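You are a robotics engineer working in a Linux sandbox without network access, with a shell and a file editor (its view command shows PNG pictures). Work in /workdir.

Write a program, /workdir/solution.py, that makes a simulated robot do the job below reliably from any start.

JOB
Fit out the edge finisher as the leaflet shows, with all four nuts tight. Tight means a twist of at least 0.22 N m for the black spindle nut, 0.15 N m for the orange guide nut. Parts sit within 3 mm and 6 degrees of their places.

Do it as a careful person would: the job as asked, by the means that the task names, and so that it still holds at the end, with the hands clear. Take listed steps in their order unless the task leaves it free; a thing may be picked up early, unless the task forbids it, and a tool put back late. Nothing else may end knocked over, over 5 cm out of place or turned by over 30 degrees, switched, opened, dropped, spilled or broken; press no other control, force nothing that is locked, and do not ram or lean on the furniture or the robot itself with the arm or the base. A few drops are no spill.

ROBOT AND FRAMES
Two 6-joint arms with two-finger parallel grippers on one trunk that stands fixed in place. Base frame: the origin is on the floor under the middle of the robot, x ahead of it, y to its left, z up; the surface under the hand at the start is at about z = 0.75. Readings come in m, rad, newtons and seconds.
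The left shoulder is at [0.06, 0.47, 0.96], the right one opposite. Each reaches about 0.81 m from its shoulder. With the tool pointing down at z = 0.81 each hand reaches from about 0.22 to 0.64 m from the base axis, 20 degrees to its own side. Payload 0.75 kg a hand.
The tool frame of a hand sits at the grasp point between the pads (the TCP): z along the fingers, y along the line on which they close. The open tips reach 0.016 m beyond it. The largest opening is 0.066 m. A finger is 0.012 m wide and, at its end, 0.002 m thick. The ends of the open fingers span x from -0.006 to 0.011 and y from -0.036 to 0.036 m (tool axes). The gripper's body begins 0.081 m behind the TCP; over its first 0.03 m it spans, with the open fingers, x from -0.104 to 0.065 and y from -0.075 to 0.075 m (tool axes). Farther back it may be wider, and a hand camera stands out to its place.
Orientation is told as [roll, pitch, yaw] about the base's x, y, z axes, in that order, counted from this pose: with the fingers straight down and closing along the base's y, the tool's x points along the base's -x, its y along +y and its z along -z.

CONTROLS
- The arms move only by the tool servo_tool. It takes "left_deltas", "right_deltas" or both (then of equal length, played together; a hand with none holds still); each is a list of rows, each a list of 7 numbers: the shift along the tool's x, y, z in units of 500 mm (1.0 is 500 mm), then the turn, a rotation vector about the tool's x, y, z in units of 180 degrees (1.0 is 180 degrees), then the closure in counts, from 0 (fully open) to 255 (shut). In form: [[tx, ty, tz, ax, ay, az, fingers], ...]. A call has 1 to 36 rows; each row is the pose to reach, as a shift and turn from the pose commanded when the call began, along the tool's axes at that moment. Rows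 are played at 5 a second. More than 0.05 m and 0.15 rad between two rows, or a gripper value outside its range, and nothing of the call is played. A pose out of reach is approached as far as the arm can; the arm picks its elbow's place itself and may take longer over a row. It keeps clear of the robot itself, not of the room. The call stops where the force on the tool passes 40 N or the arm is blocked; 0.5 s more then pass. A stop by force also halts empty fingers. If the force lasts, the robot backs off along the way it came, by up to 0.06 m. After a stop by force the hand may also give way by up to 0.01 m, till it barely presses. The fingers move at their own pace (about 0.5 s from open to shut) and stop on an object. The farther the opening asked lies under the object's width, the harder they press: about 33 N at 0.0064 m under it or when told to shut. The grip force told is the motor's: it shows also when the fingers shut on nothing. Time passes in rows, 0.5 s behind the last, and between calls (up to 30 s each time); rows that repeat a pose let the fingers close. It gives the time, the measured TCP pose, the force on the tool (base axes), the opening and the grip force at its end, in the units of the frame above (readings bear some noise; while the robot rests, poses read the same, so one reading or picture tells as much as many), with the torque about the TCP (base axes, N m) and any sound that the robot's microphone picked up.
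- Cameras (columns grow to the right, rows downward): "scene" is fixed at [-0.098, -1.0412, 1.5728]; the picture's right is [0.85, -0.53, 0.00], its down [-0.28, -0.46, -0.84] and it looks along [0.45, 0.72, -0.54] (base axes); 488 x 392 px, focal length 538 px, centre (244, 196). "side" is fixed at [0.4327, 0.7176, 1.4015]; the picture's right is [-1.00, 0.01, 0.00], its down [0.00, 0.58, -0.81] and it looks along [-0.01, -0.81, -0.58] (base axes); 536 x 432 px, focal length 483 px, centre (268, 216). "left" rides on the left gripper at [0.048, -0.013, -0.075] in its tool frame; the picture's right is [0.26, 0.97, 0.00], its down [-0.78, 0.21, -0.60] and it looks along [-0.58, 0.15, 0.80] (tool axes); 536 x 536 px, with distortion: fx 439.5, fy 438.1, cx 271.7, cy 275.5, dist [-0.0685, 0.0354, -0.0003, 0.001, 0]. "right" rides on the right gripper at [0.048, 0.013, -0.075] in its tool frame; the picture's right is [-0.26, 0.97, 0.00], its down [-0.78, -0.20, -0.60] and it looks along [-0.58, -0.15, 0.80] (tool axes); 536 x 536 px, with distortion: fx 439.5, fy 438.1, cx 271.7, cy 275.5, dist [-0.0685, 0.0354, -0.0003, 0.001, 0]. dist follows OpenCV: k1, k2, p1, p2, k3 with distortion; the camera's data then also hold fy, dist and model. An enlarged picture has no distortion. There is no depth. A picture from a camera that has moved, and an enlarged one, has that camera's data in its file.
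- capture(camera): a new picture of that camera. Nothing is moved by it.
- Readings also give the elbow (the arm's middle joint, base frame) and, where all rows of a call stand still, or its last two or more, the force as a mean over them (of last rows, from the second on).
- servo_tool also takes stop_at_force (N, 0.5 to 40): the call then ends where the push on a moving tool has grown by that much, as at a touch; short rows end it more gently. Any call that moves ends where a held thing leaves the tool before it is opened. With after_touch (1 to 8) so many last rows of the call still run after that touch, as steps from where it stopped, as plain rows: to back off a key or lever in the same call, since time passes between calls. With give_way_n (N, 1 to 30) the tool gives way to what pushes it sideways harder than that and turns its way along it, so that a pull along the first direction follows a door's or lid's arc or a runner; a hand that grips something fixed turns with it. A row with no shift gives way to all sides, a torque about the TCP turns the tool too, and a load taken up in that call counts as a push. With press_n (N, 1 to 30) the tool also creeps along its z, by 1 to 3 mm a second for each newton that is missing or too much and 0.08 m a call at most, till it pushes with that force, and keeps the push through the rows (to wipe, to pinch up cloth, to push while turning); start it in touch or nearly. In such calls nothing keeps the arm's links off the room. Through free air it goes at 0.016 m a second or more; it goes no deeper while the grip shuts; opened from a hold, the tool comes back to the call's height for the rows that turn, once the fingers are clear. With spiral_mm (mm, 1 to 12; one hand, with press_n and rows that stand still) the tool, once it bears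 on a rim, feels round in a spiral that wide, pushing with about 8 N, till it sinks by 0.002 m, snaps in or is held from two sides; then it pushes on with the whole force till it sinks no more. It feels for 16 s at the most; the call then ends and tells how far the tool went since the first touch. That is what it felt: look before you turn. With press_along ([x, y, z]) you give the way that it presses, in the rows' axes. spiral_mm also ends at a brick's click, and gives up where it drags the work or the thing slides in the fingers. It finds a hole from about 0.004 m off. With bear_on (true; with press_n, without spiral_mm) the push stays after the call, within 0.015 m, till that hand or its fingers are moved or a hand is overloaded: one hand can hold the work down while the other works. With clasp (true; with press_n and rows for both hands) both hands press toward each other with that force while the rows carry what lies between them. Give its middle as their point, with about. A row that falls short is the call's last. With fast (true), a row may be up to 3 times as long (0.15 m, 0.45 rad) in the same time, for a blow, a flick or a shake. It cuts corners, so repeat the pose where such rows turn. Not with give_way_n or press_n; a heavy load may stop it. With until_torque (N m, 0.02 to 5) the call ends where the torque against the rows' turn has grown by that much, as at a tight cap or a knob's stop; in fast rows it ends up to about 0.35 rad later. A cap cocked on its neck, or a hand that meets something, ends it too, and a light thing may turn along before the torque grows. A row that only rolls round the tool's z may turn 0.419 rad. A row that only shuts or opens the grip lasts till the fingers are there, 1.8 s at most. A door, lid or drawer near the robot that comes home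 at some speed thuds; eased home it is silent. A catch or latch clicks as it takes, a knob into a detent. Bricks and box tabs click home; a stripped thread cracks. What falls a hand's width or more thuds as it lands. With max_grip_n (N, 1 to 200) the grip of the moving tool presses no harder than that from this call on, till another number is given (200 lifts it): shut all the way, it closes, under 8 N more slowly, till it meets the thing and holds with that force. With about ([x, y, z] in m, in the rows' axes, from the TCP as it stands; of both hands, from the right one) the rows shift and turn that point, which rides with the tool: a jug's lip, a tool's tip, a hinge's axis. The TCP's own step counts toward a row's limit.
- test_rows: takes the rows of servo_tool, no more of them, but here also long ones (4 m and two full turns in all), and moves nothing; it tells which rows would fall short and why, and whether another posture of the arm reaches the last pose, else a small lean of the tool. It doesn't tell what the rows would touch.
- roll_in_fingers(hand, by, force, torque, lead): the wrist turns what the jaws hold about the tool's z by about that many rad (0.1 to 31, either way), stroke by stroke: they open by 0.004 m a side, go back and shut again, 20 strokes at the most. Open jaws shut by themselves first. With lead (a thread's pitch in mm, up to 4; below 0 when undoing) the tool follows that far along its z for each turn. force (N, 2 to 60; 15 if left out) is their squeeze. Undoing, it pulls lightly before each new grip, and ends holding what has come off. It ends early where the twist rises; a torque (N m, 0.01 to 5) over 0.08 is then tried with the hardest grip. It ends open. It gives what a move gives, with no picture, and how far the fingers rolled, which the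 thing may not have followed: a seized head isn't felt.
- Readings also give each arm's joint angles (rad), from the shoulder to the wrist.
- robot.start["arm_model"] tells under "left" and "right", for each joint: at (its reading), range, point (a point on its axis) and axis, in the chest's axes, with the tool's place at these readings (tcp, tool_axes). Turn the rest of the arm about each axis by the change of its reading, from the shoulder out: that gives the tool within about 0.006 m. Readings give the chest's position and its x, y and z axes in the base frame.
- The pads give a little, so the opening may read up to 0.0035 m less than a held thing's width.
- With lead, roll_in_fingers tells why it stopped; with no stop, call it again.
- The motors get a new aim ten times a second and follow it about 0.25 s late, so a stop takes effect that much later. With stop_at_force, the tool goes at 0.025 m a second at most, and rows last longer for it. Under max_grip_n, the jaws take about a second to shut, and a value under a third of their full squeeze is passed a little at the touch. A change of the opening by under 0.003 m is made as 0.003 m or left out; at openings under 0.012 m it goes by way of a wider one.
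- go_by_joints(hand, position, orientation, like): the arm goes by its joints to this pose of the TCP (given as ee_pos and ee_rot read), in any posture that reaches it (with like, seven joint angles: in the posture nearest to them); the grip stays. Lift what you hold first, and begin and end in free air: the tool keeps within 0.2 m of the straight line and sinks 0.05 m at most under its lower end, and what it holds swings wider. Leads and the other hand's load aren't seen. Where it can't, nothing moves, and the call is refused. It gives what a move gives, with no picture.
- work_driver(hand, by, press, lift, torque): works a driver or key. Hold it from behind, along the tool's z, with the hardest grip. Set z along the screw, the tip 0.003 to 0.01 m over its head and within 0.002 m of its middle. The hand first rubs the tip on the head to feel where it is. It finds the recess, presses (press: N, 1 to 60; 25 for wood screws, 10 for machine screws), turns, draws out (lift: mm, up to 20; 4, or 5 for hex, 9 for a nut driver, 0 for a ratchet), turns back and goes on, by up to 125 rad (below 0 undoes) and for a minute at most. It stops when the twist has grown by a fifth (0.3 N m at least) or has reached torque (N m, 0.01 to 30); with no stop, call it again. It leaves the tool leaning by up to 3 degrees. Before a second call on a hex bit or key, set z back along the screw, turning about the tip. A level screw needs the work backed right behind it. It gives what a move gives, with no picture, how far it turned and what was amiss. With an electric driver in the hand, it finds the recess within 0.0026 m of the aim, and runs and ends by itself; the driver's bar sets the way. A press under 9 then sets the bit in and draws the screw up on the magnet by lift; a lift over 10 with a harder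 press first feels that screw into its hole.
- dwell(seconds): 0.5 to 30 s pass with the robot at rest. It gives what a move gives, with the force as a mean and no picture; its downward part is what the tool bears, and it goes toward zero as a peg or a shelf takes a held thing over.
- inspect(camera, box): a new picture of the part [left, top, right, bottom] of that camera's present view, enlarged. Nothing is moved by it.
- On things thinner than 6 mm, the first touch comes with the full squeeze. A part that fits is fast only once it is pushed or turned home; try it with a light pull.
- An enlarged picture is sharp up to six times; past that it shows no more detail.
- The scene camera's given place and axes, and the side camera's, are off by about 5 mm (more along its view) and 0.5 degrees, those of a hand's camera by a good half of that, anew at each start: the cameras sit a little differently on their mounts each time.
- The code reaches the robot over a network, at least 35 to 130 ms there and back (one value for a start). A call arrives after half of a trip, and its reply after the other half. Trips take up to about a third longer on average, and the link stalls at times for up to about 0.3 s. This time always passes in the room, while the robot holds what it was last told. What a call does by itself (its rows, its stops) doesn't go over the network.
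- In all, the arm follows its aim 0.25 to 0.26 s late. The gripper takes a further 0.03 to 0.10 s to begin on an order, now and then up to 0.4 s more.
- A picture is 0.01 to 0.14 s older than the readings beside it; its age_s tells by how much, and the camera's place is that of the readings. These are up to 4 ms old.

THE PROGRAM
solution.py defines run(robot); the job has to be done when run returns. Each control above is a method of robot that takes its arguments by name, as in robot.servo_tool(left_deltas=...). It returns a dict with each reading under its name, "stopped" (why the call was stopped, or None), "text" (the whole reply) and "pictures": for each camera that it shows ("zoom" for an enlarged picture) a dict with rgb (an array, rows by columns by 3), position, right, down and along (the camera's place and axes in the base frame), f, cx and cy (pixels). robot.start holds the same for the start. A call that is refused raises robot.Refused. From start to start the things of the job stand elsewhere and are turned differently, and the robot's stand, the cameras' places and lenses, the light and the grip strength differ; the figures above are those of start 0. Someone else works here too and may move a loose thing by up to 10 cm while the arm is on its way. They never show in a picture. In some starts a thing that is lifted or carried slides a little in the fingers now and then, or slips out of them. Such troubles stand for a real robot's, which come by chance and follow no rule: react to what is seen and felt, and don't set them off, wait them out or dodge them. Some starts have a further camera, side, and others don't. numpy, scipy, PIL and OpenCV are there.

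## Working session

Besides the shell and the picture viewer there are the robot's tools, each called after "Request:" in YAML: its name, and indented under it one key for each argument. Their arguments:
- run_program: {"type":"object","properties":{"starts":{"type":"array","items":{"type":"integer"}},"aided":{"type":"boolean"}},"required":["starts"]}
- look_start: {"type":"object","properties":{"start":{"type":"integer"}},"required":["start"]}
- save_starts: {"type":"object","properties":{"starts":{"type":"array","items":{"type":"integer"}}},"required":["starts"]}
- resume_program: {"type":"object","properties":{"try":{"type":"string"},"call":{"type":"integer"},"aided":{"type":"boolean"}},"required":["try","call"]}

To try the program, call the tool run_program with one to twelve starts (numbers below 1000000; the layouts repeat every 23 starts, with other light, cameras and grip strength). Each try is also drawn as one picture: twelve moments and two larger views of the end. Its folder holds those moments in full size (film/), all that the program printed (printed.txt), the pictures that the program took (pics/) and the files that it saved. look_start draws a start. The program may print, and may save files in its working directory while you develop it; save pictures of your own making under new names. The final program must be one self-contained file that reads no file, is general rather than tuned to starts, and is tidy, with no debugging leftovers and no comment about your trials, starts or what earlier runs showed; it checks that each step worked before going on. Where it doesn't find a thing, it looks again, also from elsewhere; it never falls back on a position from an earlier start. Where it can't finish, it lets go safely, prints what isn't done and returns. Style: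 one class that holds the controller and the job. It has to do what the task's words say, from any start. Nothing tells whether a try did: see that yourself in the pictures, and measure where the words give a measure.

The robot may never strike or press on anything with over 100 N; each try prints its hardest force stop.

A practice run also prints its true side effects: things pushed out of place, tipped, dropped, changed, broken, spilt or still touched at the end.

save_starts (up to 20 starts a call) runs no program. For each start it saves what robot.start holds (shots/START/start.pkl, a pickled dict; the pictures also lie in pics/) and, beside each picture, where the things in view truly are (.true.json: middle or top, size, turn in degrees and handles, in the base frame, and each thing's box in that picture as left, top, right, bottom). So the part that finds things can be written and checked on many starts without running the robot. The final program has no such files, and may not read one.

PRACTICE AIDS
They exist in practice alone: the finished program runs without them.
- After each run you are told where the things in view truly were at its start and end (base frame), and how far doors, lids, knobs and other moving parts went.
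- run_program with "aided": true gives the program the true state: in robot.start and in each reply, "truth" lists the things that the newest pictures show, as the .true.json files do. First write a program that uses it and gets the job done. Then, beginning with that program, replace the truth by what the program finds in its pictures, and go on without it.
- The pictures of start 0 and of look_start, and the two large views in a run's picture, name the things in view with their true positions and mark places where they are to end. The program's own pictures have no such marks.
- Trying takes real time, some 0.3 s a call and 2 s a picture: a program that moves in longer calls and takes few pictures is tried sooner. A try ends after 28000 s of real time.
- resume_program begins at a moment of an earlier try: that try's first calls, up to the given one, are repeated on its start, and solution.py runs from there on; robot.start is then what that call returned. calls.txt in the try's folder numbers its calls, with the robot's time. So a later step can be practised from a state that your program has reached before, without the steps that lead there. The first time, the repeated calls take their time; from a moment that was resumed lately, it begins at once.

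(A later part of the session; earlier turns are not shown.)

```bash
cd /workdir; cat dev/res.sh dev/hook.py dev/x10.py dev/x11.py dev/dump.py dev/p1.py; ls dev; ls runs
```

```text
#!/bin/bash
# usage: res.sh RUNDIRNAME midN.pkl [experiment file]   (RUNDIRNAME=none for a fresh run)
cd /workdir
X=${3:-dev/x10.py}
if [ "$1" = none ]; then echo "RESUME=None;BASE=0" > /tmp/res.py
else
C=$(grep "SAVED $2 at call" runs/$1/o.txt | tail -1 | awk '{print $NF}')
C=${CALL:-$C}
S=${1##*_start}
L=$(ls -d runs/*_start$S | while read d; do grep -q "^RESUME=None" <(grep "^RESUME=" $d/solution.py 2>/dev/null | tail -1) && [ -f $d/log.pkl ] && echo $d; done | tail -1)
echo "RESUME='/workdir/runs/$1/$2';RESUME0='/workdir/$L/log.pkl';BASE=$C" > /tmp/res.py
cat /tmp/res.py
fi
dev/mk.sh /tmp/res.py $X

import pickle, time, traceback
class Rec:
    def __init__(s,robot):
        s._r=robot; s.start=robot.start; s.Refused=robot.Refused; s.log=[('start',{},robot.start)]; s.truth=robot.start.get('truth')
    def __getattr__(s,n):
        def f(**kw):
            r=getattr(s._r,n)(**kw)
            if r.get('pictures') and 'truth' in r: s.truth=r['truth']
            s.log.append((n,kw,{k:v for k,v in r.items() if k not in ('pictures','truth')})); return r
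        return f
_F=open('o.txt','w')
np.set_printoptions(linewidth=200,suppress=True,precision=2)
def P(*a): print(*a,file=_F,flush=True)
BASE=0;RESUME=None;RESUME0='/workdir/runs/022_start4/log.pkl'
def run(robot):
    rec=Rec(robot)
    if RESUME:
        job=EdgeFinisherJob.__new__(EdgeFinisherJob);job.__dict__.update(pickle.load(open(RESUME,'rb')));job.robot=rec
        job.reading=robot.start if 'left_ee_pos' in robot.start else job.reading
        for h,a in job.arm.items():
            if not hasattr(a,'aim'):
                q=job.read_angles(h);sag,band=job.friction(a,q);a.lead=np.clip((a.lag-sag)/band,-1,1);a.aim=job.aim_for(a,q,a.lead);a.reviews=0
        rec.start=pickle.load(open(RESUME0,'rb'))[0][2];rec.truth=rec.start.get('truth')
    else: job=EdgeFinisherJob(rec)
    try: experiment(job,rec)
    except Exception: P(traceback.format_exc())
    if ERR: P('follow errors mean',np.mean(ERR,0)[:3],'sd',np.std(ERR,0)[:3],len(ERR))
    pickle.dump(rec.log,open('log.pkl','wb'))
    pickle.dump({k:v for k,v in job.__dict__.items() if k!='robot' and not callable(v)},open('state.pkl','wb'))
NAMES={'steel collar':'collar','sanding drum':'drum','grooved burnisher':'burnisher','brass spacer':'spacer','felt buff':'felt','strap guide':'guide','beeswax stick':'wax','little gum jar':'jar','black spindle nut':'black nut','orange guide nut':'orange nut'}
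def setup(j,hands=HANDS):
    for h in HANDS: j.park(h)
    j.find_machine();P('machine',j.machine[:3,3])
    for h in hands: j.learn_arm(h)
    P('machine',j.machine[:3,3],[round(s.misfit) for s in j.sightings])
def T0(rec,kind,near=None):
    c=[t for t in rec.start['truth'] if NAMES.get(t['name'])==kind]
    if near is not None: c.sort(key=lambda t:np.linalg.norm(np.array(t['centre'][:2])*1000-near))
    return np.array([c[0]['centre'][0]*1000,c[0]['centre'][1]*1000,TABLE])
def ST(j,h,tag=''):
    r=j.reading;t=j.tip_pose(h)
    P(tag,'#%d'%(len(j.robot.log)-1),'tip',t[:3,3],'F',r[h+'_ft_force'],'T',r[h+'_torque'],'w %.1f'%j.opening(h),'g',r[h+'_grasp_force'],r.get('stopped') or '',r.get('sound') or '')
def TR(rec,kind,near):
    c=[t for t in rec.truth if NAMES.get(t['name'])==kind]
    c.sort(key=lambda t:np.linalg.norm(np.array(t['centre'][:2])*1000-near[:2]))
    return (c[0]['centre'],c[0]['yaw'],c[0]['tilt']) if c else None
def overlay(j,view,rel,edges,name,scale=2):
    pts,tan,pol=edges(inverse(rel)[:3,3]);seen,px,n=j.project_edges(view,rel,pts,tan);ok=j.in_sight(view,seen,px)
    im=cv2.resize(view.rgb.astype('u1'),None,fx=scale,fy=scale,interpolation=cv2.INTER_CUBIC)
    for p in px[ok]: cv2.circle(im,tuple(((p+.5)*scale).astype(int).tolist()),1,(0,255,0),-1)
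    if name: cv2.imwrite(name,im[...,::-1])
    return im
def SAVE(j,name='mid.pkl'):
    pickle.dump({k:v for k,v in j.__dict__.items() if k!='robot'},open(name,'wb'));P('SAVED',name,'at call',BASE+len(j.robot.log)-1)
def TZ(j,h):
    return float(np.array(j.reading[h+'_torque'])@j.read_tool(h)[:3,2])
def tilt(p): return np.degrees(p[:2,2])
def trace(j):
    """log the main calls"""
    C=EdgeFinisherJob
    def wrapm(name,after):
        f=getattr(C,name)
        def g(s,*a,**k):
            n=len(s.robot.log);r=f(s,*a,**k);after(s,r,len(s.robot.log)-n,*a,**k);return r
        setattr(C,name,g)
    lean=lambda g:np.arctan2(g[0,2],-g[2,2])
    N=lambda s:'#%d'%(BASE+len(s.robot.log)-1)
    wrapm('plan',lambda s,p,n,st:P(N(s),'PLAN',st.kind,st.site,p.source.hand,'lean %.2f z %.1f'%(lean(p.source.grasp),p.source.grasp[2,3]),'from',p.source.place[:2,3].round(),'yaw %.2f w %.0f c %.1f'%(heading(p.source.place[:,0]),p.source.width,p.source.cost),'to',p.goal.place[:3,3].round(),'yaw %.2f c %.1f'%(heading(p.goal.place[:,0]),p.goal.cost),'' if p.final else 'RELAY'))
    wrapm('plan_strokes',lambda s,w,n,*a:P(N(s),'STROKES',w.hand,'lean %.1f'%lean(w.grasp),w.yaws[[0,-1]]))
    fp=C.fit_part
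    def fit_part(s,view,kind,guess,*a):
        f=fp(s,view,kind,guess,*a);s.lastfit=(view,f);return f
    C.fit_part=fit_part
    def meas(s,r,n,h,kind,guess,*a):
        import sys
        who=sys._getframe(2).f_code.co_name;d=difference(guess,r[0]);view,f=s.lastfit;s.lastfit=None
        m=inverse(s.machine)@r[0]
        P(N(s),'  ',who,'d',d[:3].round(1),np.degrees(d[3:]).round(1),'share %.2f'%r[1],'at',m[:3,3].round(1),'tilt',tilt(m).round(1),'w %.1f'%s.opening(h),TR(s.robot,kind,r[0][:3,3]) if s.robot.truth else '')
        if PICS: pickle.dump((view.picture,view.hand,view.camera,s.opening(h),s.machine,kind,inverse(view.camera)@guess,a,f.pose),open('m_%04d.pkl'%(BASE+len(s.robot.log)-1),'wb'))
        if PICS: overlay(s,view,f.pose,lambda e:s.part_edges(kind,e),'o_%04d.jpg'%(BASE+len(s.robot.log)-1),1)
    wrapm('measure',meas)
    wrapm('sight_machine',lambda s,m,n,h:P(N(s),'   sight',(apply(m,s.held_place(h)[:3,3])-apply(s.machine,s.held_place(h)[:3,3])).round(2),np.degrees(difference(s.machine,m)[3:]).round(2)))
    F=lambda s,h:np.round(s.reading[h+'_ft_force']).tolist()
    wrapm('sink',lambda s,r,n,h,*a,**k:P(N(s),'   sink left %.1f in %d'%(r,n),'F',F(s,h),s.held_place(h)[:3,3].round(1) if s.arm[h].held else ''))
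    wrapm('settle',lambda s,r,n,h,*a,**k:(n>13 or VERB) and P(N(s),'   settle',r.round(1),'in',n))
    lg=C.let_go
    def let_go(s,h,w):
        P(N(s),'   let go at',s.held_place(h)[:3,3].round(1),'tilt',tilt(s.held_place(h)).round(1),'F',F(s,h));return lg(s,h,w)
    C.let_go=let_go
    cl=C.call
    def call(s,name,**k):
        r=cl(s,name,**k)
        if r.get('stopped') or r.get('sound'): P(N(s),'   !!',r.get('stopped'),r.get('sound'))
        if name=='servo_tool':
            for h in HANDS:
                if np.linalg.norm(r[h+'_ft_force'])>27: P(N(s),'   !! force',h,r[h+'_ft_force'])
        return r
    C.call=call
    fo=C.follow
    def follow(s,h,*a,**k):
        import sys
        who=sys._getframe(1).f_code.co_name;r=fo(s,h,*a,**k)
        e=(s.tip_pose(h)-s.within_reach(s.arm[h],a[0][-1]))[:3,3];ERR.append((*e,s.read_angles(h)[2],k.get('free',True)))
        if np.abs(e).max()>6 and not r: P(N(s),'   follow off',who,e.round(1),'q2 %.2f'%s.read_angles(h)[2])
        if who in('stroke','start_thread'): P(N(s),'     ',who,'Tz %.2f'%TZ(s,h),'T',s.reading[h+'_torque'],'F',F(s,h),'yaw %.2f'%heading(-s.tip_pose(h)[:,0]),'w %.1f'%s.opening(h))
        return r
    C.follow=follow
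    wrapm('take_stock',lambda s,r,n,v:P(N(s),'STOCK missing',r,'weakest',[(p.kind,round(float(p.score),2)) for p in sorted(s.loose,key=lambda p:p.score)[:3]]))
PICS=True;VERB=False;ERR=[]
_print=print
def print(*a,**k): _print(*a,**(k or dict(file=_F,flush=True)))
def experiment(j,rec):
    trace(j)
    if not RESUME: j.get_ready();SAVE(j)
    for i in range(len(j.fitted),len(STEPS)):
        j.do_step(i)
        SAVE(j,'mid%d.pkl'%len(j.fitted))
_print=print
def print(*a,**k): _print(*a,**(k or dict(file=_F,flush=True)))
def experiment(j,rec):
    global ATTEMPTS,PICS
    ATTEMPTS=1;PICS=False
    trace(j)
    C=EdgeFinisherJob;ps=C.stroke
    def stroke(s,way,nut,yaws):
        r=ps(s,way,nut,yaws)
        if len(yaws)==2:
            s.call('capture',camera=way.hand);P('        step %.2f crept %.1f truth'%(yaws[0]-yaws[1],r),TR(s.robot,nut.kind,apply(s.machine,nut.place[:3,3])))
        return r
    C.stroke=stroke
    S=list(STEPS)
    STEPS[:]=[S[i] for i in (12,13,14,2,4,8,10,3,5,6,7,9,11,0,1)]
    j.get_ready();SAVE(j)
    for i in range(7):
        if i==2 : j.fitted.append(SimpleNamespace(kind='orange nut',place=pose(None,(-60,-95,12))));continue
        j.do_step(i)
        SAVE(j,'mid%d.pkl'%len(j.fitted))
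from off import *
name,hand,a,b=sys.argv[1],sys.argv[2],int(sys.argv[3]),int(sys.argv[4])
import re
BASE=int(re.findall(r'BASE=(\d+)',open(rdir(name)+'/solution.py').read())[-1])
L=runlog(name);j=EdgeFinisherJob.__new__(EdgeFinisherJob);j.__dict__.update(runstate(name))
for i in range(a-BASE,min(b+1-BASE,len(L))):
    n,k,r=L[i]
    if n!='servo_tool' or hand+'_deltas' not in k: print(i+BASE,n);continue
    j.reading=r;t=inverse(j.machine)@j.tip_pose(hand);d=np.array(k[hand+'_deltas'])
    Rw=j.read_tool(hand)[:3,:3]
    print(i+BASE,'n',len(d),'cmd',(Rw@d[-1,:3]*500).round(1),(d[-1,3:6]*180).round(1),int(d[-1,6]),'tip',t[:3,3].round(1),'lean %.2f yaw %.2f'%(np.arccos(-t[2,2]),heading(-t[:,0])),'F',np.round(r[hand+'_ft_force']),'T',r[hand+'_torque'],'w %.1f'%j.opening(hand),'q',np.array(r[hand+'_joint angles'])[JOINTS],r.get('stopped') or '')
exec(open('/workdir/dev/off.py').read())
import os
for n in sys.argv[1:]:
    name=f'026_start{n}';cache=f'/tmp/stock_{n}.pkl'
    j,vs,_=survey(name)
    if os.path.exists(cache): j.loose,j.clutter=pickle.load(open(cache,'rb'))
    else:
        t=time.time();miss=j.take_stock([v for v in vs if v.tag=='survey']);print('missing',miss,'%.1fs'%(time.time()-t))
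        pickle.dump((j.loose,j.clutter),open(cache,'wb'))
    cv2.imwrite(f'/tmp/relief_{n}.png',cv2.applyColorMap(np.clip(30*np.sqrt(j.relief()+PLATE_HEIGHT),0,255).astype('u1')[::-1,::-1],cv2.COLORMAP_JET))
    out=[];t=time.time()
    lean=lambda g:np.arctan2(g[0,2],-g[2,2])
    for st in STEPS:
        for k in range(3):
            try: p=j.plan(st)
            except Setback as e:
                out.append('FAIL '+str(e)+str([q.place[:2,3].round() for q in j.loose if q.kind==st.kind]));c=[q for q in j.loose if q.kind==st.kind];p=SimpleNamespace(part=c[0] if c else SimpleNamespace(kind=st.kind));break
            out.append('%s%s%s%.1f c%.0f+%.0f%s'%(st.kind,'' if p.final else '>',p.source.hand[0].upper(),lean(p.source.grasp),p.source.cost,p.goal.cost,' g%d'%(p.goal.place[2,3]-st.seat) if p.final and st.kind not in PITCH and p.goal.place[2,3]>st.seat+.1 else ''))
            p.part.place=p.goal.place
            if p.final: break
        j.loose=[q for q in j.loose if q is not p.part];j.fitted.append(p.part)
        x,y,_,top=SITES[st.site]
        if st.kind in PITCH:
            p.part.place=pose(None,(x,y,top-4));s=j.plan_strokes(p.part,st.seat);out.append('[%s%.1f %.1f]'%(s.hand[0],lean(s.grasp),s.yaws[0]-s.yaws[-1]))
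        p.part.place=pose(turn(UP*np.pi/2),(x,y,st.seat))
    print(n,j.machine[:2,3].round(),'%.0fs'%(time.time()-t),'; '.join(out))
print(j.arm['left'].limits.T)
a1.pkl
a1.py
a2.pkl
a2.py
a3.py
a4.py
a5.py
a6.py
a7.py
a8.py
base.py
chk.py
closeups.py
coarse.py
cover.py
d1.py
d2.py
d3.py
d4.py
dump.py
e1.py
e2.py
e3.py
e4.py
e5.py
e6.py
e7.py
e8.py
g1.py
g2.py
hook.py
lag.py
lag2.py
lag3.py
lag4.py
lag5.py
lag6.py
mk.sh
mont.py
mpose.pkl
off.py
p1.py
p2.py
p3.py
p4.py
plot.py
polar.py
res.sh
shape.py
shape2.py
st.py
st2.py
t1.py
t2.py
t3.py
t4.py
t5.py
t6.py
t7.py
tri.py
trk.py
x1.py
x10.py
x11.py
x12.py
x2.py
x3.py
x4.py
x5.py
x6.py
x7.py
x8.py
x9.py
xlib.py
002_start0
003_start0
004_start0
005_start4
006_start4
007_start4
008_start4
009_start4
010_start4
010_start7
011_start4
012_start4
013_start4
014_start4
015_start4
016_start4
017_start4
018_start4
019_start4
020_start4
021_start4
022_start4
023_start4
024_start4
025_start4
026_start0
026_start1
026_start10
026_start11
026_start2
026_start3
026_start4
026_start5
026_start6
026_start7
026_start8
026_start9
027_start7
028_start4
029_start4
030_start4
031_start4
032_start1
032_start3
032_start9
033_start4
034_start4
035_start4
036_start4
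037_start4
038_start0
038_start1
038_start10
038_start4
038_start6
038_start9
039_start10
039_start4
039_start6
```

```bash
cd /workdir; cat runs/039_start4/o.txt | cut -c1-220 | head -60; cd dev; python dump.py 039_start4 left 100 260 | cut -c1-200 | head -5
```

```text
#11    follow off learn_arm [-0.9 -1.7 -8.1] q2 0.47
#26    follow off learn_arm [ 1.2  0.7 10.4] q2 0.49
#93 STOCK missing [] weakest [('burnisher', 2.2), ('felt', 2.45), ('wax', 2.5)]
SAVED mid.pkl at call 93
#93 PLAN guide studs right lean 0.10 z 3.8 from [-189. -140.] yaw 1.60 w 42 c 0.2 to [-60.   0.   0.] yaw 1.57 c 0.3 
#97    locate d [ 1.4  0.4 -0.5] [-0.   0.1 -0. ] share 0.89 at [-189.  -138.1  -52.5] tilt [-0.   0.1] w 42.0 ([0.256, -0.13, 0.756], 92.0, 0)
#103    check_hold d [ 0.7 -0.4 -0.2] [-0.4  0.1 -0. ] share 0.88 at [-187.1 -136.4  -28.8] tilt [-0.4  0.1] w 23.0 ([0.258, -0.129, 0.779], 92.0, 0)
#110    check_hold d [-0.   0.1 -0.2] [-0.1  0.1  0. ] share 0.85 at [-59.3   0.7  34.4] tilt [-0.3 -0.4] w 23.0 ([0.385, 0.008, 0.843], 90.0, 1)
#111    sight [0. 0. 0.] [0. 0. 0.]
#142    sink left 2.1 in 29 F [8.0, 25.0, 3.0] [-59.8   0.9  20.7]
#159    sink left 6.2 in 16 F [6.0, 17.0, 8.0] [-59.9   1.3   7.2]
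#169    !! force right [9.9, 28.6, 5.7]
#172    !! force right [6.3, 26.6, 4.4]
#175    !! force right [9.5, 33.1, 2.0]
#175    sink left 6.1 in 15 F [10.0, 33.0, 2.0] [-60.4   1.    7.1]
#176    !! stopped in row 7 (right hand): the force on the tool passed its limit at 40 N (the readings are from after the stop); the commanded pose is now the measured one None
#191    sink left 6.9 in 15 F [11.0, 24.0, -0.0] [-60.7   0.9   7.9]
#191    let go at [-60.7   0.9   7.9] tilt [-0.3 -7.8] F [11.0, 24.0, -0.0]
#198    gauge d [-2.9  0.1  7.9] [-0.5  0.5  0.2] share 0.75 at [-59.9  -2.9   7.9] tilt [-0.5  0.5] w 40.0 ([0.385, 0.009, 0.816], 90.0, 0)
Setback: the guide does not sit at its place on the studs.
Traceback (most recent call last):
  File "solution.py", line 1609, in run
    try: experiment(job,rec)
         ~~~~~~~~~~^^^^^^^^^
  File "solution.py", line 1713, in experiment
    j.do_step(i)
    ~~~~~~~~~^^^
  File "solution.py", line 1575, in do_step
    raise Setback(f"the {step.kind} could not be fitted to the {step.site}")
<run_path>.Setback: the guide could not be fitted to the studs

follow errors mean [-0.2  -0.09 -0.05] sd [1.1  1.51 2.44] 52
100 servo_tool
101 servo_tool
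102 servo_tool
103 capture
104 servo_tool
```

View /workdir/start0/pics/000_side.png

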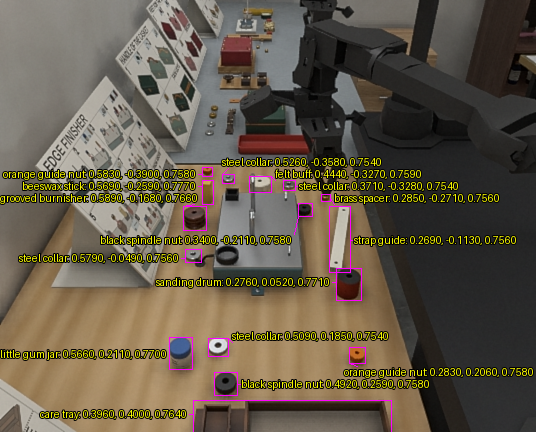

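```bash
cd /workdir/dev; python dump.py 039_start4 right 110 192 | cut -c1-150
```

```text
110 capture
111 capture
112 n 2 cmd [-1.1 -0.1 -3.5] [0. 0. 0.] 255 tip [-59.8  -0.2  36.1] lean 0.11 yaw 1.57 F [ 7. 10. -1.] T [-0.16, 0.06, 0.04] w 23.0 q [ 0.94  0.87  0.
113 n 2 cmd [ 1.  -1.1 -3.4] [0. 0. 0.] 255 tip [-60.   -0.4  33.2] lean 0.12 yaw 1.57 F [ 7. 10. -1.] T [-0.15, 0.1, 0.02] w 23.0 q [ 0.94  0.87  0.8
114 n 2 cmd [-2.2  1.3 -3.8] [0. 0. 0.] 255 tip [-59.5   0.2  33.3] lean 0.12 yaw 1.57 F [ 4.  4. -1.] T [-0.18, 0.08, 0.04] w 23.0 q [ 0.94  0.87  0.
115 n 2 cmd [-0.5 -0.2 -2.1] [0. 0. 0.] 255 tip [-59.7   0.4  31.4] lean 0.12 yaw 1.57 F [8. 9. 1.] T [-0.24, 0.1, 0.05] w 23.0 q [ 0.94  0.87  0.89  
116 n 2 cmd [ 0.5 -1.  -2.1] [0. 0. 0.] 255 tip [-60.2   0.5  29.7] lean 0.12 yaw 1.58 F [ 8. 12.  1.] T [-0.33, 0.04, 0.06] w 23.0 q [ 0.94  0.87  0.
117 n 2 cmd [ 1.5 -1.6 -2.8] [0. 0. 0.] 255 tip [-60.5   0.9  28.5] lean 0.13 yaw 1.57 F [ 6.  9. -2.] T [-0.13, 0.02, 0.01] w 23.0 q [ 0.94  0.87  0.
118 n 2 cmd [1.6 0.4 2. ] [0. 0. 0.] 255 tip [-60.5   0.9  28.6] lean 0.13 yaw 1.57 F [-1.  3. -4.] T [0.16, -0.13, -0.05] w 23.0 q [ 0.94  0.87  0.91
119 n 2 cmd [ 0.5 -0.9  1.8] [0. 0. 0.] 255 tip [-60.5   0.9  28.7] lean 0.13 yaw 1.57 F [ 2.  5. -3.] T [0.18, -0.13, -0.05] w 23.0 q [ 0.94  0.87  0
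120 n 2 cmd [-0.2 -2.  -1.6] [0. 0. 0.] 255 tip [-60.7   0.8  27.3] lean 0.13 yaw 1.57 F [10. 18. -1.] T [-0.07, 0.04, -0.03] w 23.0 q [ 0.94  0.87  0
121 n 2 cmd [1.4 0.2 2.1] [0. 0. 0.] 255 tip [-60.9   0.7  27.4] lean 0.13 yaw 1.57 F [ 3.  8. -6.] T [0.2, -0.19, -0.11] w 23.0 q [ 0.94  0.87  0.92 
122 n 2 cmd [ 0.9 -0.6  0.3] [0. 0. 0.] 255 tip [-60.9   0.7  27.5] lean 0.13 yaw 1.57 F [ 6. 14. -4.] T [0.05, -0.06, -0.12] w 23.0 q [ 0.94  0.87  0
123 n 2 cmd [ 0.  -1.9 -4.3] [0. 0. 0.] 255 tip [-60.9   0.7  26.9] lean 0.14 yaw 1.57 F [10. 20.  0.] T [-0.11, 0.04, -0.18] w 23.0 q [ 0.94  0.86  0
124 n 2 cmd [ 0.9 -0.8  0.2] [0. 0. 0.] 255 tip [-61.    0.6  26.7] lean 0.14 yaw 1.57 F [11. 22. -1.] T [-0.14, -0.01, -0.15] w 23.0 q [ 0.94  0.86  
125 n 2 cmd [1.7 0.3 1.1] [0. 0. 0.] 255 tip [-61.2   0.6  26.9] lean 0.14 yaw 1.57 F [ 0.  8. -7.] T [0.27, -0.26, -0.21] w 23.0 q [ 0.94  0.86  0.94
126 n 2 cmd [ 1.  -0.7  0.2] [0. 0. 0.] 255 tip [-61.2   0.5  27.4] lean 0.14 yaw 1.57 F [-2.  6. -8.] T [0.27, -0.23, -0.23] w 23.0 q [ 0.94  0.86  0
127 n 2 cmd [-0.1 -2.1 -4.5] [0. 0. 0.] 255 tip [-61.1   0.6  27.5] lean 0.14 yaw 1.57 F [ 7. 18. -0.] T [-0.14, 0.06, -0.14] w 23.0 q [ 0.94  0.86  0
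128 n 2 cmd [ 0.9 -1.   0.5] [0. 0. 0.] 255 tip [-61.    0.7  27.5] lean 0.14 yaw 1.57 F [-1. 10. -3.] T [0.16, -0.17, -0.24] w 23.0 q [ 0.94  0.86  0
129 n 2 cmd [ 0.8 -0.8  0.3] [0. 0. 0.] 255 tip [-61.    0.6  27.7] lean 0.14 yaw 1.58 F [ 2. 14. -3.] T [0.09, -0.1, -0.21] w 23.0 q [ 0.93  0.86  0.
130 n 2 cmd [ 0.8 -0.7 -4.9] [0. 0. 0.] 255 tip [-60.3   0.6  26.4] lean 0.15 yaw 1.58 F [ 5. 17.  1.] T [-0.04, 0.06, -0.1] w 23.0 q [ 0.93  0.86  0.
131 n 2 cmd [1.3 0.5 2.1] [0. 0. 0.] 255 tip [-60.2   0.6  26.4] lean 0.15 yaw 1.58 F [ 1. 13. -2.] T [0.14, -0.07, -0.13] w 23.0 q [ 0.93  0.86  0.94
132 n 2 cmd [-0.6 -1.7 -3.5] [0. 0. 0.] 255 tip [-60.    0.6  25.3] lean 0.15 yaw 1.59 F [ 7. 22.  2.] T [-0.04, 0.03, -0.08] w 23.0 q [ 0.93  0.85  0
133 n 2 cmd [1.2 0.8 2.1] [0. 0. 0.] 255 tip [-60.2   0.6  25.5] lean 0.15 yaw 1.59 F [-4.  7. -7.] T [0.29, -0.25, -0.12] w 23.0 q [ 0.93  0.85  0.95
134 n 2 cmd [-0.6 -1.7 -3.1] [0. 0. 0.] 255 tip [-60.    0.6  25.4] lean 0.15 yaw 1.59 F [ 5. 20.  2.] T [-0.07, 0.03, -0.11] w 23.0 q [ 0.93  0.85  0
135 n 2 cmd [1.2 0.7 2.3] [0. 0. 0.] 255 tip [-60.1   0.6  25.4] lean 0.15 yaw 1.59 F [-3. 10. -4.] T [0.27, -0.21, -0.17] w 23.0 q [ 0.93  0.85  0.95
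136 n 2 cmd [-0.6 -1.9 -2.3] [0. 0. 0.] 255 tip [-60.1   0.6  25.2] lean 0.16 yaw 1.59 F [ 8. 24.  2.] T [-0.03, 0.01, -0.11] w 23.0 q [ 0.93  0.85  0
137 n 2 cmd [1.3 0.7 2.3] [0. 0. 0.] 255 tip [-60.2   0.4  25.4] lean 0.16 yaw 1.59 F [-3. 10. -7.] T [0.36, -0.25, -0.18] w 23.0 q [ 0.93  0.85  0.96
138 n 2 cmd [-0.6 -1.7 -3.2] [0. 0. 0.] 255 tip [-60.1   0.6  25.5] lean 0.16 yaw 1.59 F [ 6. 23. -0.] T [-0.05, 0.02, -0.1] w 23.0 q [ 0.93  0.85  0.
139 n 2 cmd [1.3 0.7 2.1] [0. 0. 0.] 255 tip [-60.1   0.5  25.5] lean 0.16 yaw 1.59 F [-2. 13. -4.] T [0.29, -0.28, -0.15] w 23.0 q [ 0.93  0.85  0.96
140 n 2 cmd [-0.8 -1.8 -2.8] [0. 0. 0.] 255 tip [-60.    0.5  25.4] lean 0.16 yaw 1.59 F [ 7. 24.  2.] T [-0.04, 0.04, -0.13] w 23.0 q [ 0.93  0.85  0
141 n 2 cmd [1.2 0.8 2.1] [0. 0. 0.] 255 tip [-60.1   0.5  25.4] lean 0.16 yaw 1.59 F [-1. 14. -4.] T [0.3, -0.2, -0.16] w 23.0 q [ 0.93  0.85  0.96  
142 n 2 cmd [-0.7 -1.9 -2.5] [0. 0. 0.] 255 tip [-60.    0.5  25.3] lean 0.16 yaw 1.59 F [ 8. 25.  3.] T [-0.01, 0.06, -0.11] w 23.0 q [ 0.93  0.85  0
143 n 4 cmd [-15.9  16.3 -21.8] [-1.2 -1.  -0.7] 255 tip [-60.2   0.9  13.8] lean 0.17 yaw 1.59 F [2. 4. 6.] T [-0.38, 0.05, -0.02] w 23.1 q [ 0.93  0
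144 n 2 cmd [1.2 0.2 3.5] [0. 0. 0.] 255 tip [-60.2   0.9  13.6] lean 0.17 yaw 1.59 F [-5. -4.  2.] T [-0.04, -0.14, -0.06] w 23.0 q [ 0.93  0.86  0.9
145 n 2 cmd [ 0.6 -0.6  1.7] [0. 0. 0.] 255 tip [-60.2   0.8  13.6] lean 0.17 yaw 1.59 F [-5. -4. -0.] T [0.12, -0.15, -0.09] w 23.0 q [ 0.93  0.86  0
146 n 2 cmd [ 1.1  0.2 -3.7] [0. 0. 0.] 255 tip [-60.4   1.   12.8] lean 0.17 yaw 1.59 F [-5. -6.  4.] T [-0.26, -0.03, -0.03] w 23.1 q [ 0.93  0.86  
147 n 2 cmd [ 0.5 -1.1  4.8] [0. 0. 0.] 255 tip [-60.4   0.8  12.5] lean 0.17 yaw 1.59 F [-5. -4. -1.] T [0.18, -0.15, -0.11] w 23.0 q [ 0.93  0.86  0
148 n 2 cmd [ 0.6 -0.8  1.8] [0. 0. 0.] 255 tip [-60.4   0.7  12.5] lean 0.17 yaw 1.59 F [-2.  1. -2.] T [0.16, -0.2, -0.13] w 23.0 q [ 0.93  0.86  0.
149 n 2 cmd [-0.5 -2.  -3.2] [0. 0. 0.] 255 tip [-60.1   0.7  12. ] lean 0.17 yaw 1.59 F [ 6. 12.  6.] T [-0.27, 0.03, -0.06] w 23.1 q [ 0.93  0.86  0
150 n 2 cmd [1.2 0.3 3.2] [0. 0. 0.] 255 tip [-60.2   0.6  12. ] lean 0.17 yaw 1.59 F [-1.  5. -2.] T [0.27, -0.21, -0.1] w 23.1 q [ 0.93  0.86  0.99 
151 n 2 cmd [-0.4 -1.8 -4.2] [0. 0. 0.] 255 tip [-60.1   0.7  11.9] lean 0.18 yaw 1.59 F [ 7. 16.  8.] T [-0.3, 0.04, -0.08] w 23.1 q [ 0.93  0.86  0.
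152 n 2 cmd [1.2 0.3 3.2] [0. 0. 0.] 255 tip [-60.2   0.7  12. ] lean 0.18 yaw 1.59 F [-3.  2. -3.] T [0.32, -0.24, -0.21] w 23.1 q [ 0.93  0.86  0.99
153 n 2 cmd [-0.5 -1.8 -4. ] [0. 0. 0.] 255 tip [-60.1   0.6  11.9] lean 0.18 yaw 1.59 F [ 8. 17.  6.] T [-0.29, 0.03, -0.11] w 23.1 q [ 0.93  0.85  1
154 n 2 cmd [1.4 0.6 2.5] [0. 0. 0.] 255 tip [-60.2   0.6  11.9] lean 0.18 yaw 1.59 F [2. 9. 1.] T [0.18, -0.18, -0.17] w 23.1 q [ 0.93  0.85  1.    0
155 n 2 cmd [-0.6 -2.1 -3.3] [0. 0. 0.] 255 tip [-60.2   0.6  11.9] lean 0.18 yaw 1.59 F [ 8. 17.  7.] T [-0.29, 0.02, -0.13] w 23.1 q [ 0.93  0.85  1
156 n 2 cmd [1.4 0.5 2.5] [0. 0. 0.] 255 tip [-60.2   0.6  11.9] lean 0.18 yaw 1.59 F [-0.  7. -1.] T [0.22, -0.24, -0.21] w 23.1 q [ 0.93  0.85  1.  
157 n 2 cmd [-0.7 -2.2 -3.3] [0. 0. 0.] 255 tip [-60.1   0.7  11.8] lean 0.18 yaw 1.59 F [ 6. 16.  8.] T [-0.27, 0.02, -0.17] w 23.1 q [ 0.93  0.85  1
158 n 2 cmd [1.2 0.3 3.2] [0. 0. 0.] 255 tip [-60.3   0.6  12. ] lean 0.18 yaw 1.59 F [-5.  5. -3.] T [0.3, -0.26, -0.18] w 23.1 q [ 0.92  0.85  1.   
159 n 2 cmd [-0.4 -1.8 -4.2] [0. 0. 0.] 255 tip [-60.1   0.7  11.8] lean 0.19 yaw 1.59 F [ 6. 17.  8.] T [-0.31, 0.02, -0.19] w 23.1 q [ 0.92  0.85  1
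160 n 16 cmd [0. 0. 0.] [0. 0. 0.] 255 tip [-60.5   0.7  11.8] lean 0.20 yaw 1.59 F [-2. 11. -2.] T [0.37, -0.29, -0.22] w 23.1 q [ 0.92  0.84  1.03  
161 n 2 cmd [1.7 0.5 2.2] [0. 0. 0.] 255 tip [-60.6   0.6  11.9] lean 0.19 yaw 1.59 F [-4.  8. -4.] T [0.39, -0.24, -0.23] w 23.1 q [ 0.92  0.84  1.03
162 n 2 cmd [ 0.8 -0.8  1.1] [0. 0. 0.] 255 tip [-60.6   0.6  12.1] lean 0.19 yaw 1.59 F [-3. 10. -4.] T [0.33, -0.28, -0.26] w 23.1 q [ 0.92  0.84  1
163 n 2 cmd [-0.3 -2.  -4.4] [0. 0. 0.] 255 tip [-60.5   0.7  12. ] lean 0.19 yaw 1.59 F [ 5. 20.  3.] T [-0.05, 0.0, -0.17] w 23.1 q [ 0.92  0.84  1.
164 n 2 cmd [1.6 0.3 2.3] [0. 0. 0.] 255 tip [-60.5   0.7  12. ] lean 0.19 yaw 1.59 F [-1. 11.  1.] T [0.28, -0.18, -0.24] w 23.1 q [ 0.92  0.84  1.02
165 n 2 cmd [ 0.7 -0.8  1.5] [0. 0. 0.] 255 tip [-60.6   0.6  12. ] lean 0.19 yaw 1.59 F [-3. 10. -2.] T [0.34, -0.27, -0.2] w 23.1 q [ 0.92  0.84  1.
166 n 2 cmd [-0.4 -2.3 -3.9] [0. 0. 0.] 255 tip [-60.5   0.6  11.7] lean 0.19 yaw 1.59 F [ 7. 24.  5.] T [-0.17, 0.0, -0.18] w 23.1 q [ 0.92  0.84  1.
167 n 2 cmd [1.7 0.6 2. ] [0. 0. 0.] 255 tip [-60.5   0.6  11.7] lean 0.20 yaw 1.59 F [ 1. 17.  1.] T [0.06, -0.1, -0.25] w 23.1 q [ 0.92  0.84  1.03 
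168 n 2 cmd [ 0.5 -1.1  2.5] [0. 0. 0.] 255 tip [-60.5   0.5  11.7] lean 0.20 yaw 1.59 F [ 4. 22.  1.] T [-0.03, -0.12, -0.23] w 23.1 q [ 0.92  0.84  
169 n 2 cmd [-0.2 -1.9 -4.2] [0. 0. 0.] 255 tip [-60.5   0.6  11.7] lean 0.20 yaw 1.60 F [10. 29.  6.] T [-0.11, 0.01, -0.18] w 23.1 q [ 0.92  0.84  1
170 n 2 cmd [1.6 0.4 2.2] [0. 0. 0.] 255 tip [-60.6   0.6  11.7] lean 0.20 yaw 1.59 F [-1. 16. -2.] T [0.38, -0.25, -0.27] w 23.1 q [ 0.92  0.84  1.04
171 n 2 cmd [ 0.6 -1.   1.5] [0. 0. 0.] 255 tip [-60.6   0.4  11.9] lean 0.20 yaw 1.60 F [-2. 16. -6.] T [0.39, -0.29, -0.28] w 23.1 q [ 0.92  0.84  1
172 n 2 cmd [-0.3 -1.7 -4.9] [0. 0. 0.] 255 tip [-60.5   0.5  11.8] lean 0.20 yaw 1.60 F [ 6. 27.  4.] T [-0.06, 0.0, -0.22] w 23.1 q [ 0.92  0.84  1.
173 n 2 cmd [1.5 0.2 2.5] [0. 0. 0.] 255 tip [-60.5   0.4  11.8] lean 0.20 yaw 1.60 F [ 1. 22. -2.] T [0.31, -0.22, -0.27] w 23.1 q [ 0.92  0.84  1.03
174 n 2 cmd [ 0.7 -0.6  0.8] [0. 0. 0.] 255 tip [-60.6   0.5  11.8] lean 0.21 yaw 1.60 F [ 3. 26. -1.] T [0.16, -0.19, -0.26] w 23.1 q [ 0.92  0.84  1
175 n 2 cmd [-0.4 -2.  -2.2] [0. 0. 0.] 255 tip [-60.5   0.3  11.7] lean 0.21 yaw 1.60 F [10. 33.  2.] T [-0.08, -0.03, -0.19] w 23.1 q [ 0.92  0.83  
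176 n 16 cmd [0. 0. 0.] [0. 0. 0.] 255 tip [-60.6   0.5  12. ] lean 0.22 yaw 1.60 F [ 1.  1. -1.] T [-0.04, 0.06, -0.06] w 23.1 q [ 0.92  0.82  1.06  
177 n 2 cmd [ 2.5 -0.9  1.5] [0. 0. 0.] 255 tip [-60.5   0.5  12. ] lean 0.22 yaw 1.60 F [ 0.  2. -1.] T [0.06, -0.1, -0.04] w 23.1 q [ 0.92  0.82  1.
178 n 2 cmd [ 1.  -0.7  1. ] [0. 0. 0.] 255 tip [-60.3   0.5  12.1] lean 0.22 yaw 1.60 F [-1.  0. -3.] T [0.12, -0.14, -0.09] w 23.1 q [ 0.92  0.82  1
179 n 2 cmd [-0.9 -2.4 -1.8] [0. 0. 0.] 255 tip [-60.2   0.6  11.8] lean 0.23 yaw 1.60 F [ 6. 11.  5.] T [-0.3, 0.07, -0.07] w 23.1 q [ 0.92  0.82  1.
180 n 2 cmd [1.7 0.7 2.4] [0. 0. 0.] 255 tip [-60.3   0.5  11.9] lean 0.23 yaw 1.60 F [-0.  5. -2.] T [0.15, -0.17, -0.14] w 23.1 q [ 0.92  0.82  1.07
181 n 2 cmd [ 0.6 -0.7  1.5] [0. 0. 0.] 255 tip [-60.3   0.5  12. ] lean 0.23 yaw 1.60 F [ 0.  6. -4.] T [0.19, -0.19, -0.13] w 23.1 q [ 0.92  0.82  1
182 n 2 cmd [-0.9 -2.5 -3.4] [0. 0. 0.] 255 tip [-60.2   0.5  11.8] lean 0.23 yaw 1.60 F [ 8. 16.  2.] T [-0.29, 0.05, -0.14] w 23.1 q [ 0.91  0.82  1
183 n 2 cmd [1.4 0.3 3.1] [0. 0. 0.] 255 tip [-60.4   0.5  12. ] lean 0.23 yaw 1.60 F [-1.  6. -6.] T [0.2, -0.21, -0.22] w 23.1 q [ 0.91  0.82  1.07 
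184 n 2 cmd [ 0.8 -0.5  1. ] [0. 0. 0.] 255 tip [-60.4   0.3  12.1] lean 0.23 yaw 1.60 F [-2.  6. -7.] T [0.19, -0.22, -0.22] w 23.1 q [ 0.91  0.82  1
185 n 2 cmd [-0.7 -2.1 -4.4] [0. 0. 0.] 255 tip [-60.3   0.5  11.9] lean 0.23 yaw 1.60 F [ 8. 17.  3.] T [-0.27, 0.05, -0.15] w 23.1 q [ 0.91  0.82  1
186 n 2 cmd [1.4 0.3 3.1] [0. 0. 0.] 255 tip [-60.3   0.4  11.9] lean 0.23 yaw 1.60 F [ 5. 15. -4.] T [0.17, -0.22, -0.16] w 23.1 q [ 0.91  0.82  1.08
187 n 2 cmd [ 0.8 -0.4  1.2] [0. 0. 0.] 255 tip [-60.4   0.4  12. ] lean 0.23 yaw 1.60 F [ 3. 14. -7.] T [0.19, -0.24, -0.23] w 23.1 q [ 0.91  0.82  1
188 n 2 cmd [-0.5 -2.4 -3.6] [0. 0. 0.] 255 tip [-60.4   0.4  11.9] lean 0.24 yaw 1.60 F [ 9. 21. -0.] T [-0.24, 0.04, -0.2] w 23.1 q [ 0.91  0.81  1.
189 n 2 cmd [1.8 0.7 2.1] [0. 0. 0.] 255 tip [-60.4   0.3  12. ] lean 0.24 yaw 1.60 F [ 4. 15. -4.] T [0.06, -0.14, -0.21] w 23.1 q [ 0.91  0.81  1.08
190 n 2 cmd [ 0.6 -0.6  1.2] [0. 0. 0.] 255 tip [-60.4   0.3  12.2] lean 0.24 yaw 1.60 F [ 1. 13. -8.] T [0.19, -0.2, -0.26] w 23.1 q [ 0.91  0.81  1.
191 n 2 cmd [-0.7 -2.3 -4.3] [0. 0. 0.] 255 tip [-60.8   0.   12.4] lean 0.24 yaw 1.60 F [11. 24. -0.] T [-0.2, 0.0, -0.2] w 23.1 q [ 0.91  0.81  1.09
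192 n 2 cmd [0. 0. 0.] [0. 0. 0.] 99 tip [-53.3 -12.    8.8] lean 0.22 yaw 1.60 F [ 2.  4. -2.] T [0.13, -0.09, -0.06] w 40.0 q [ 0.89  0.81  1.1   0.
```

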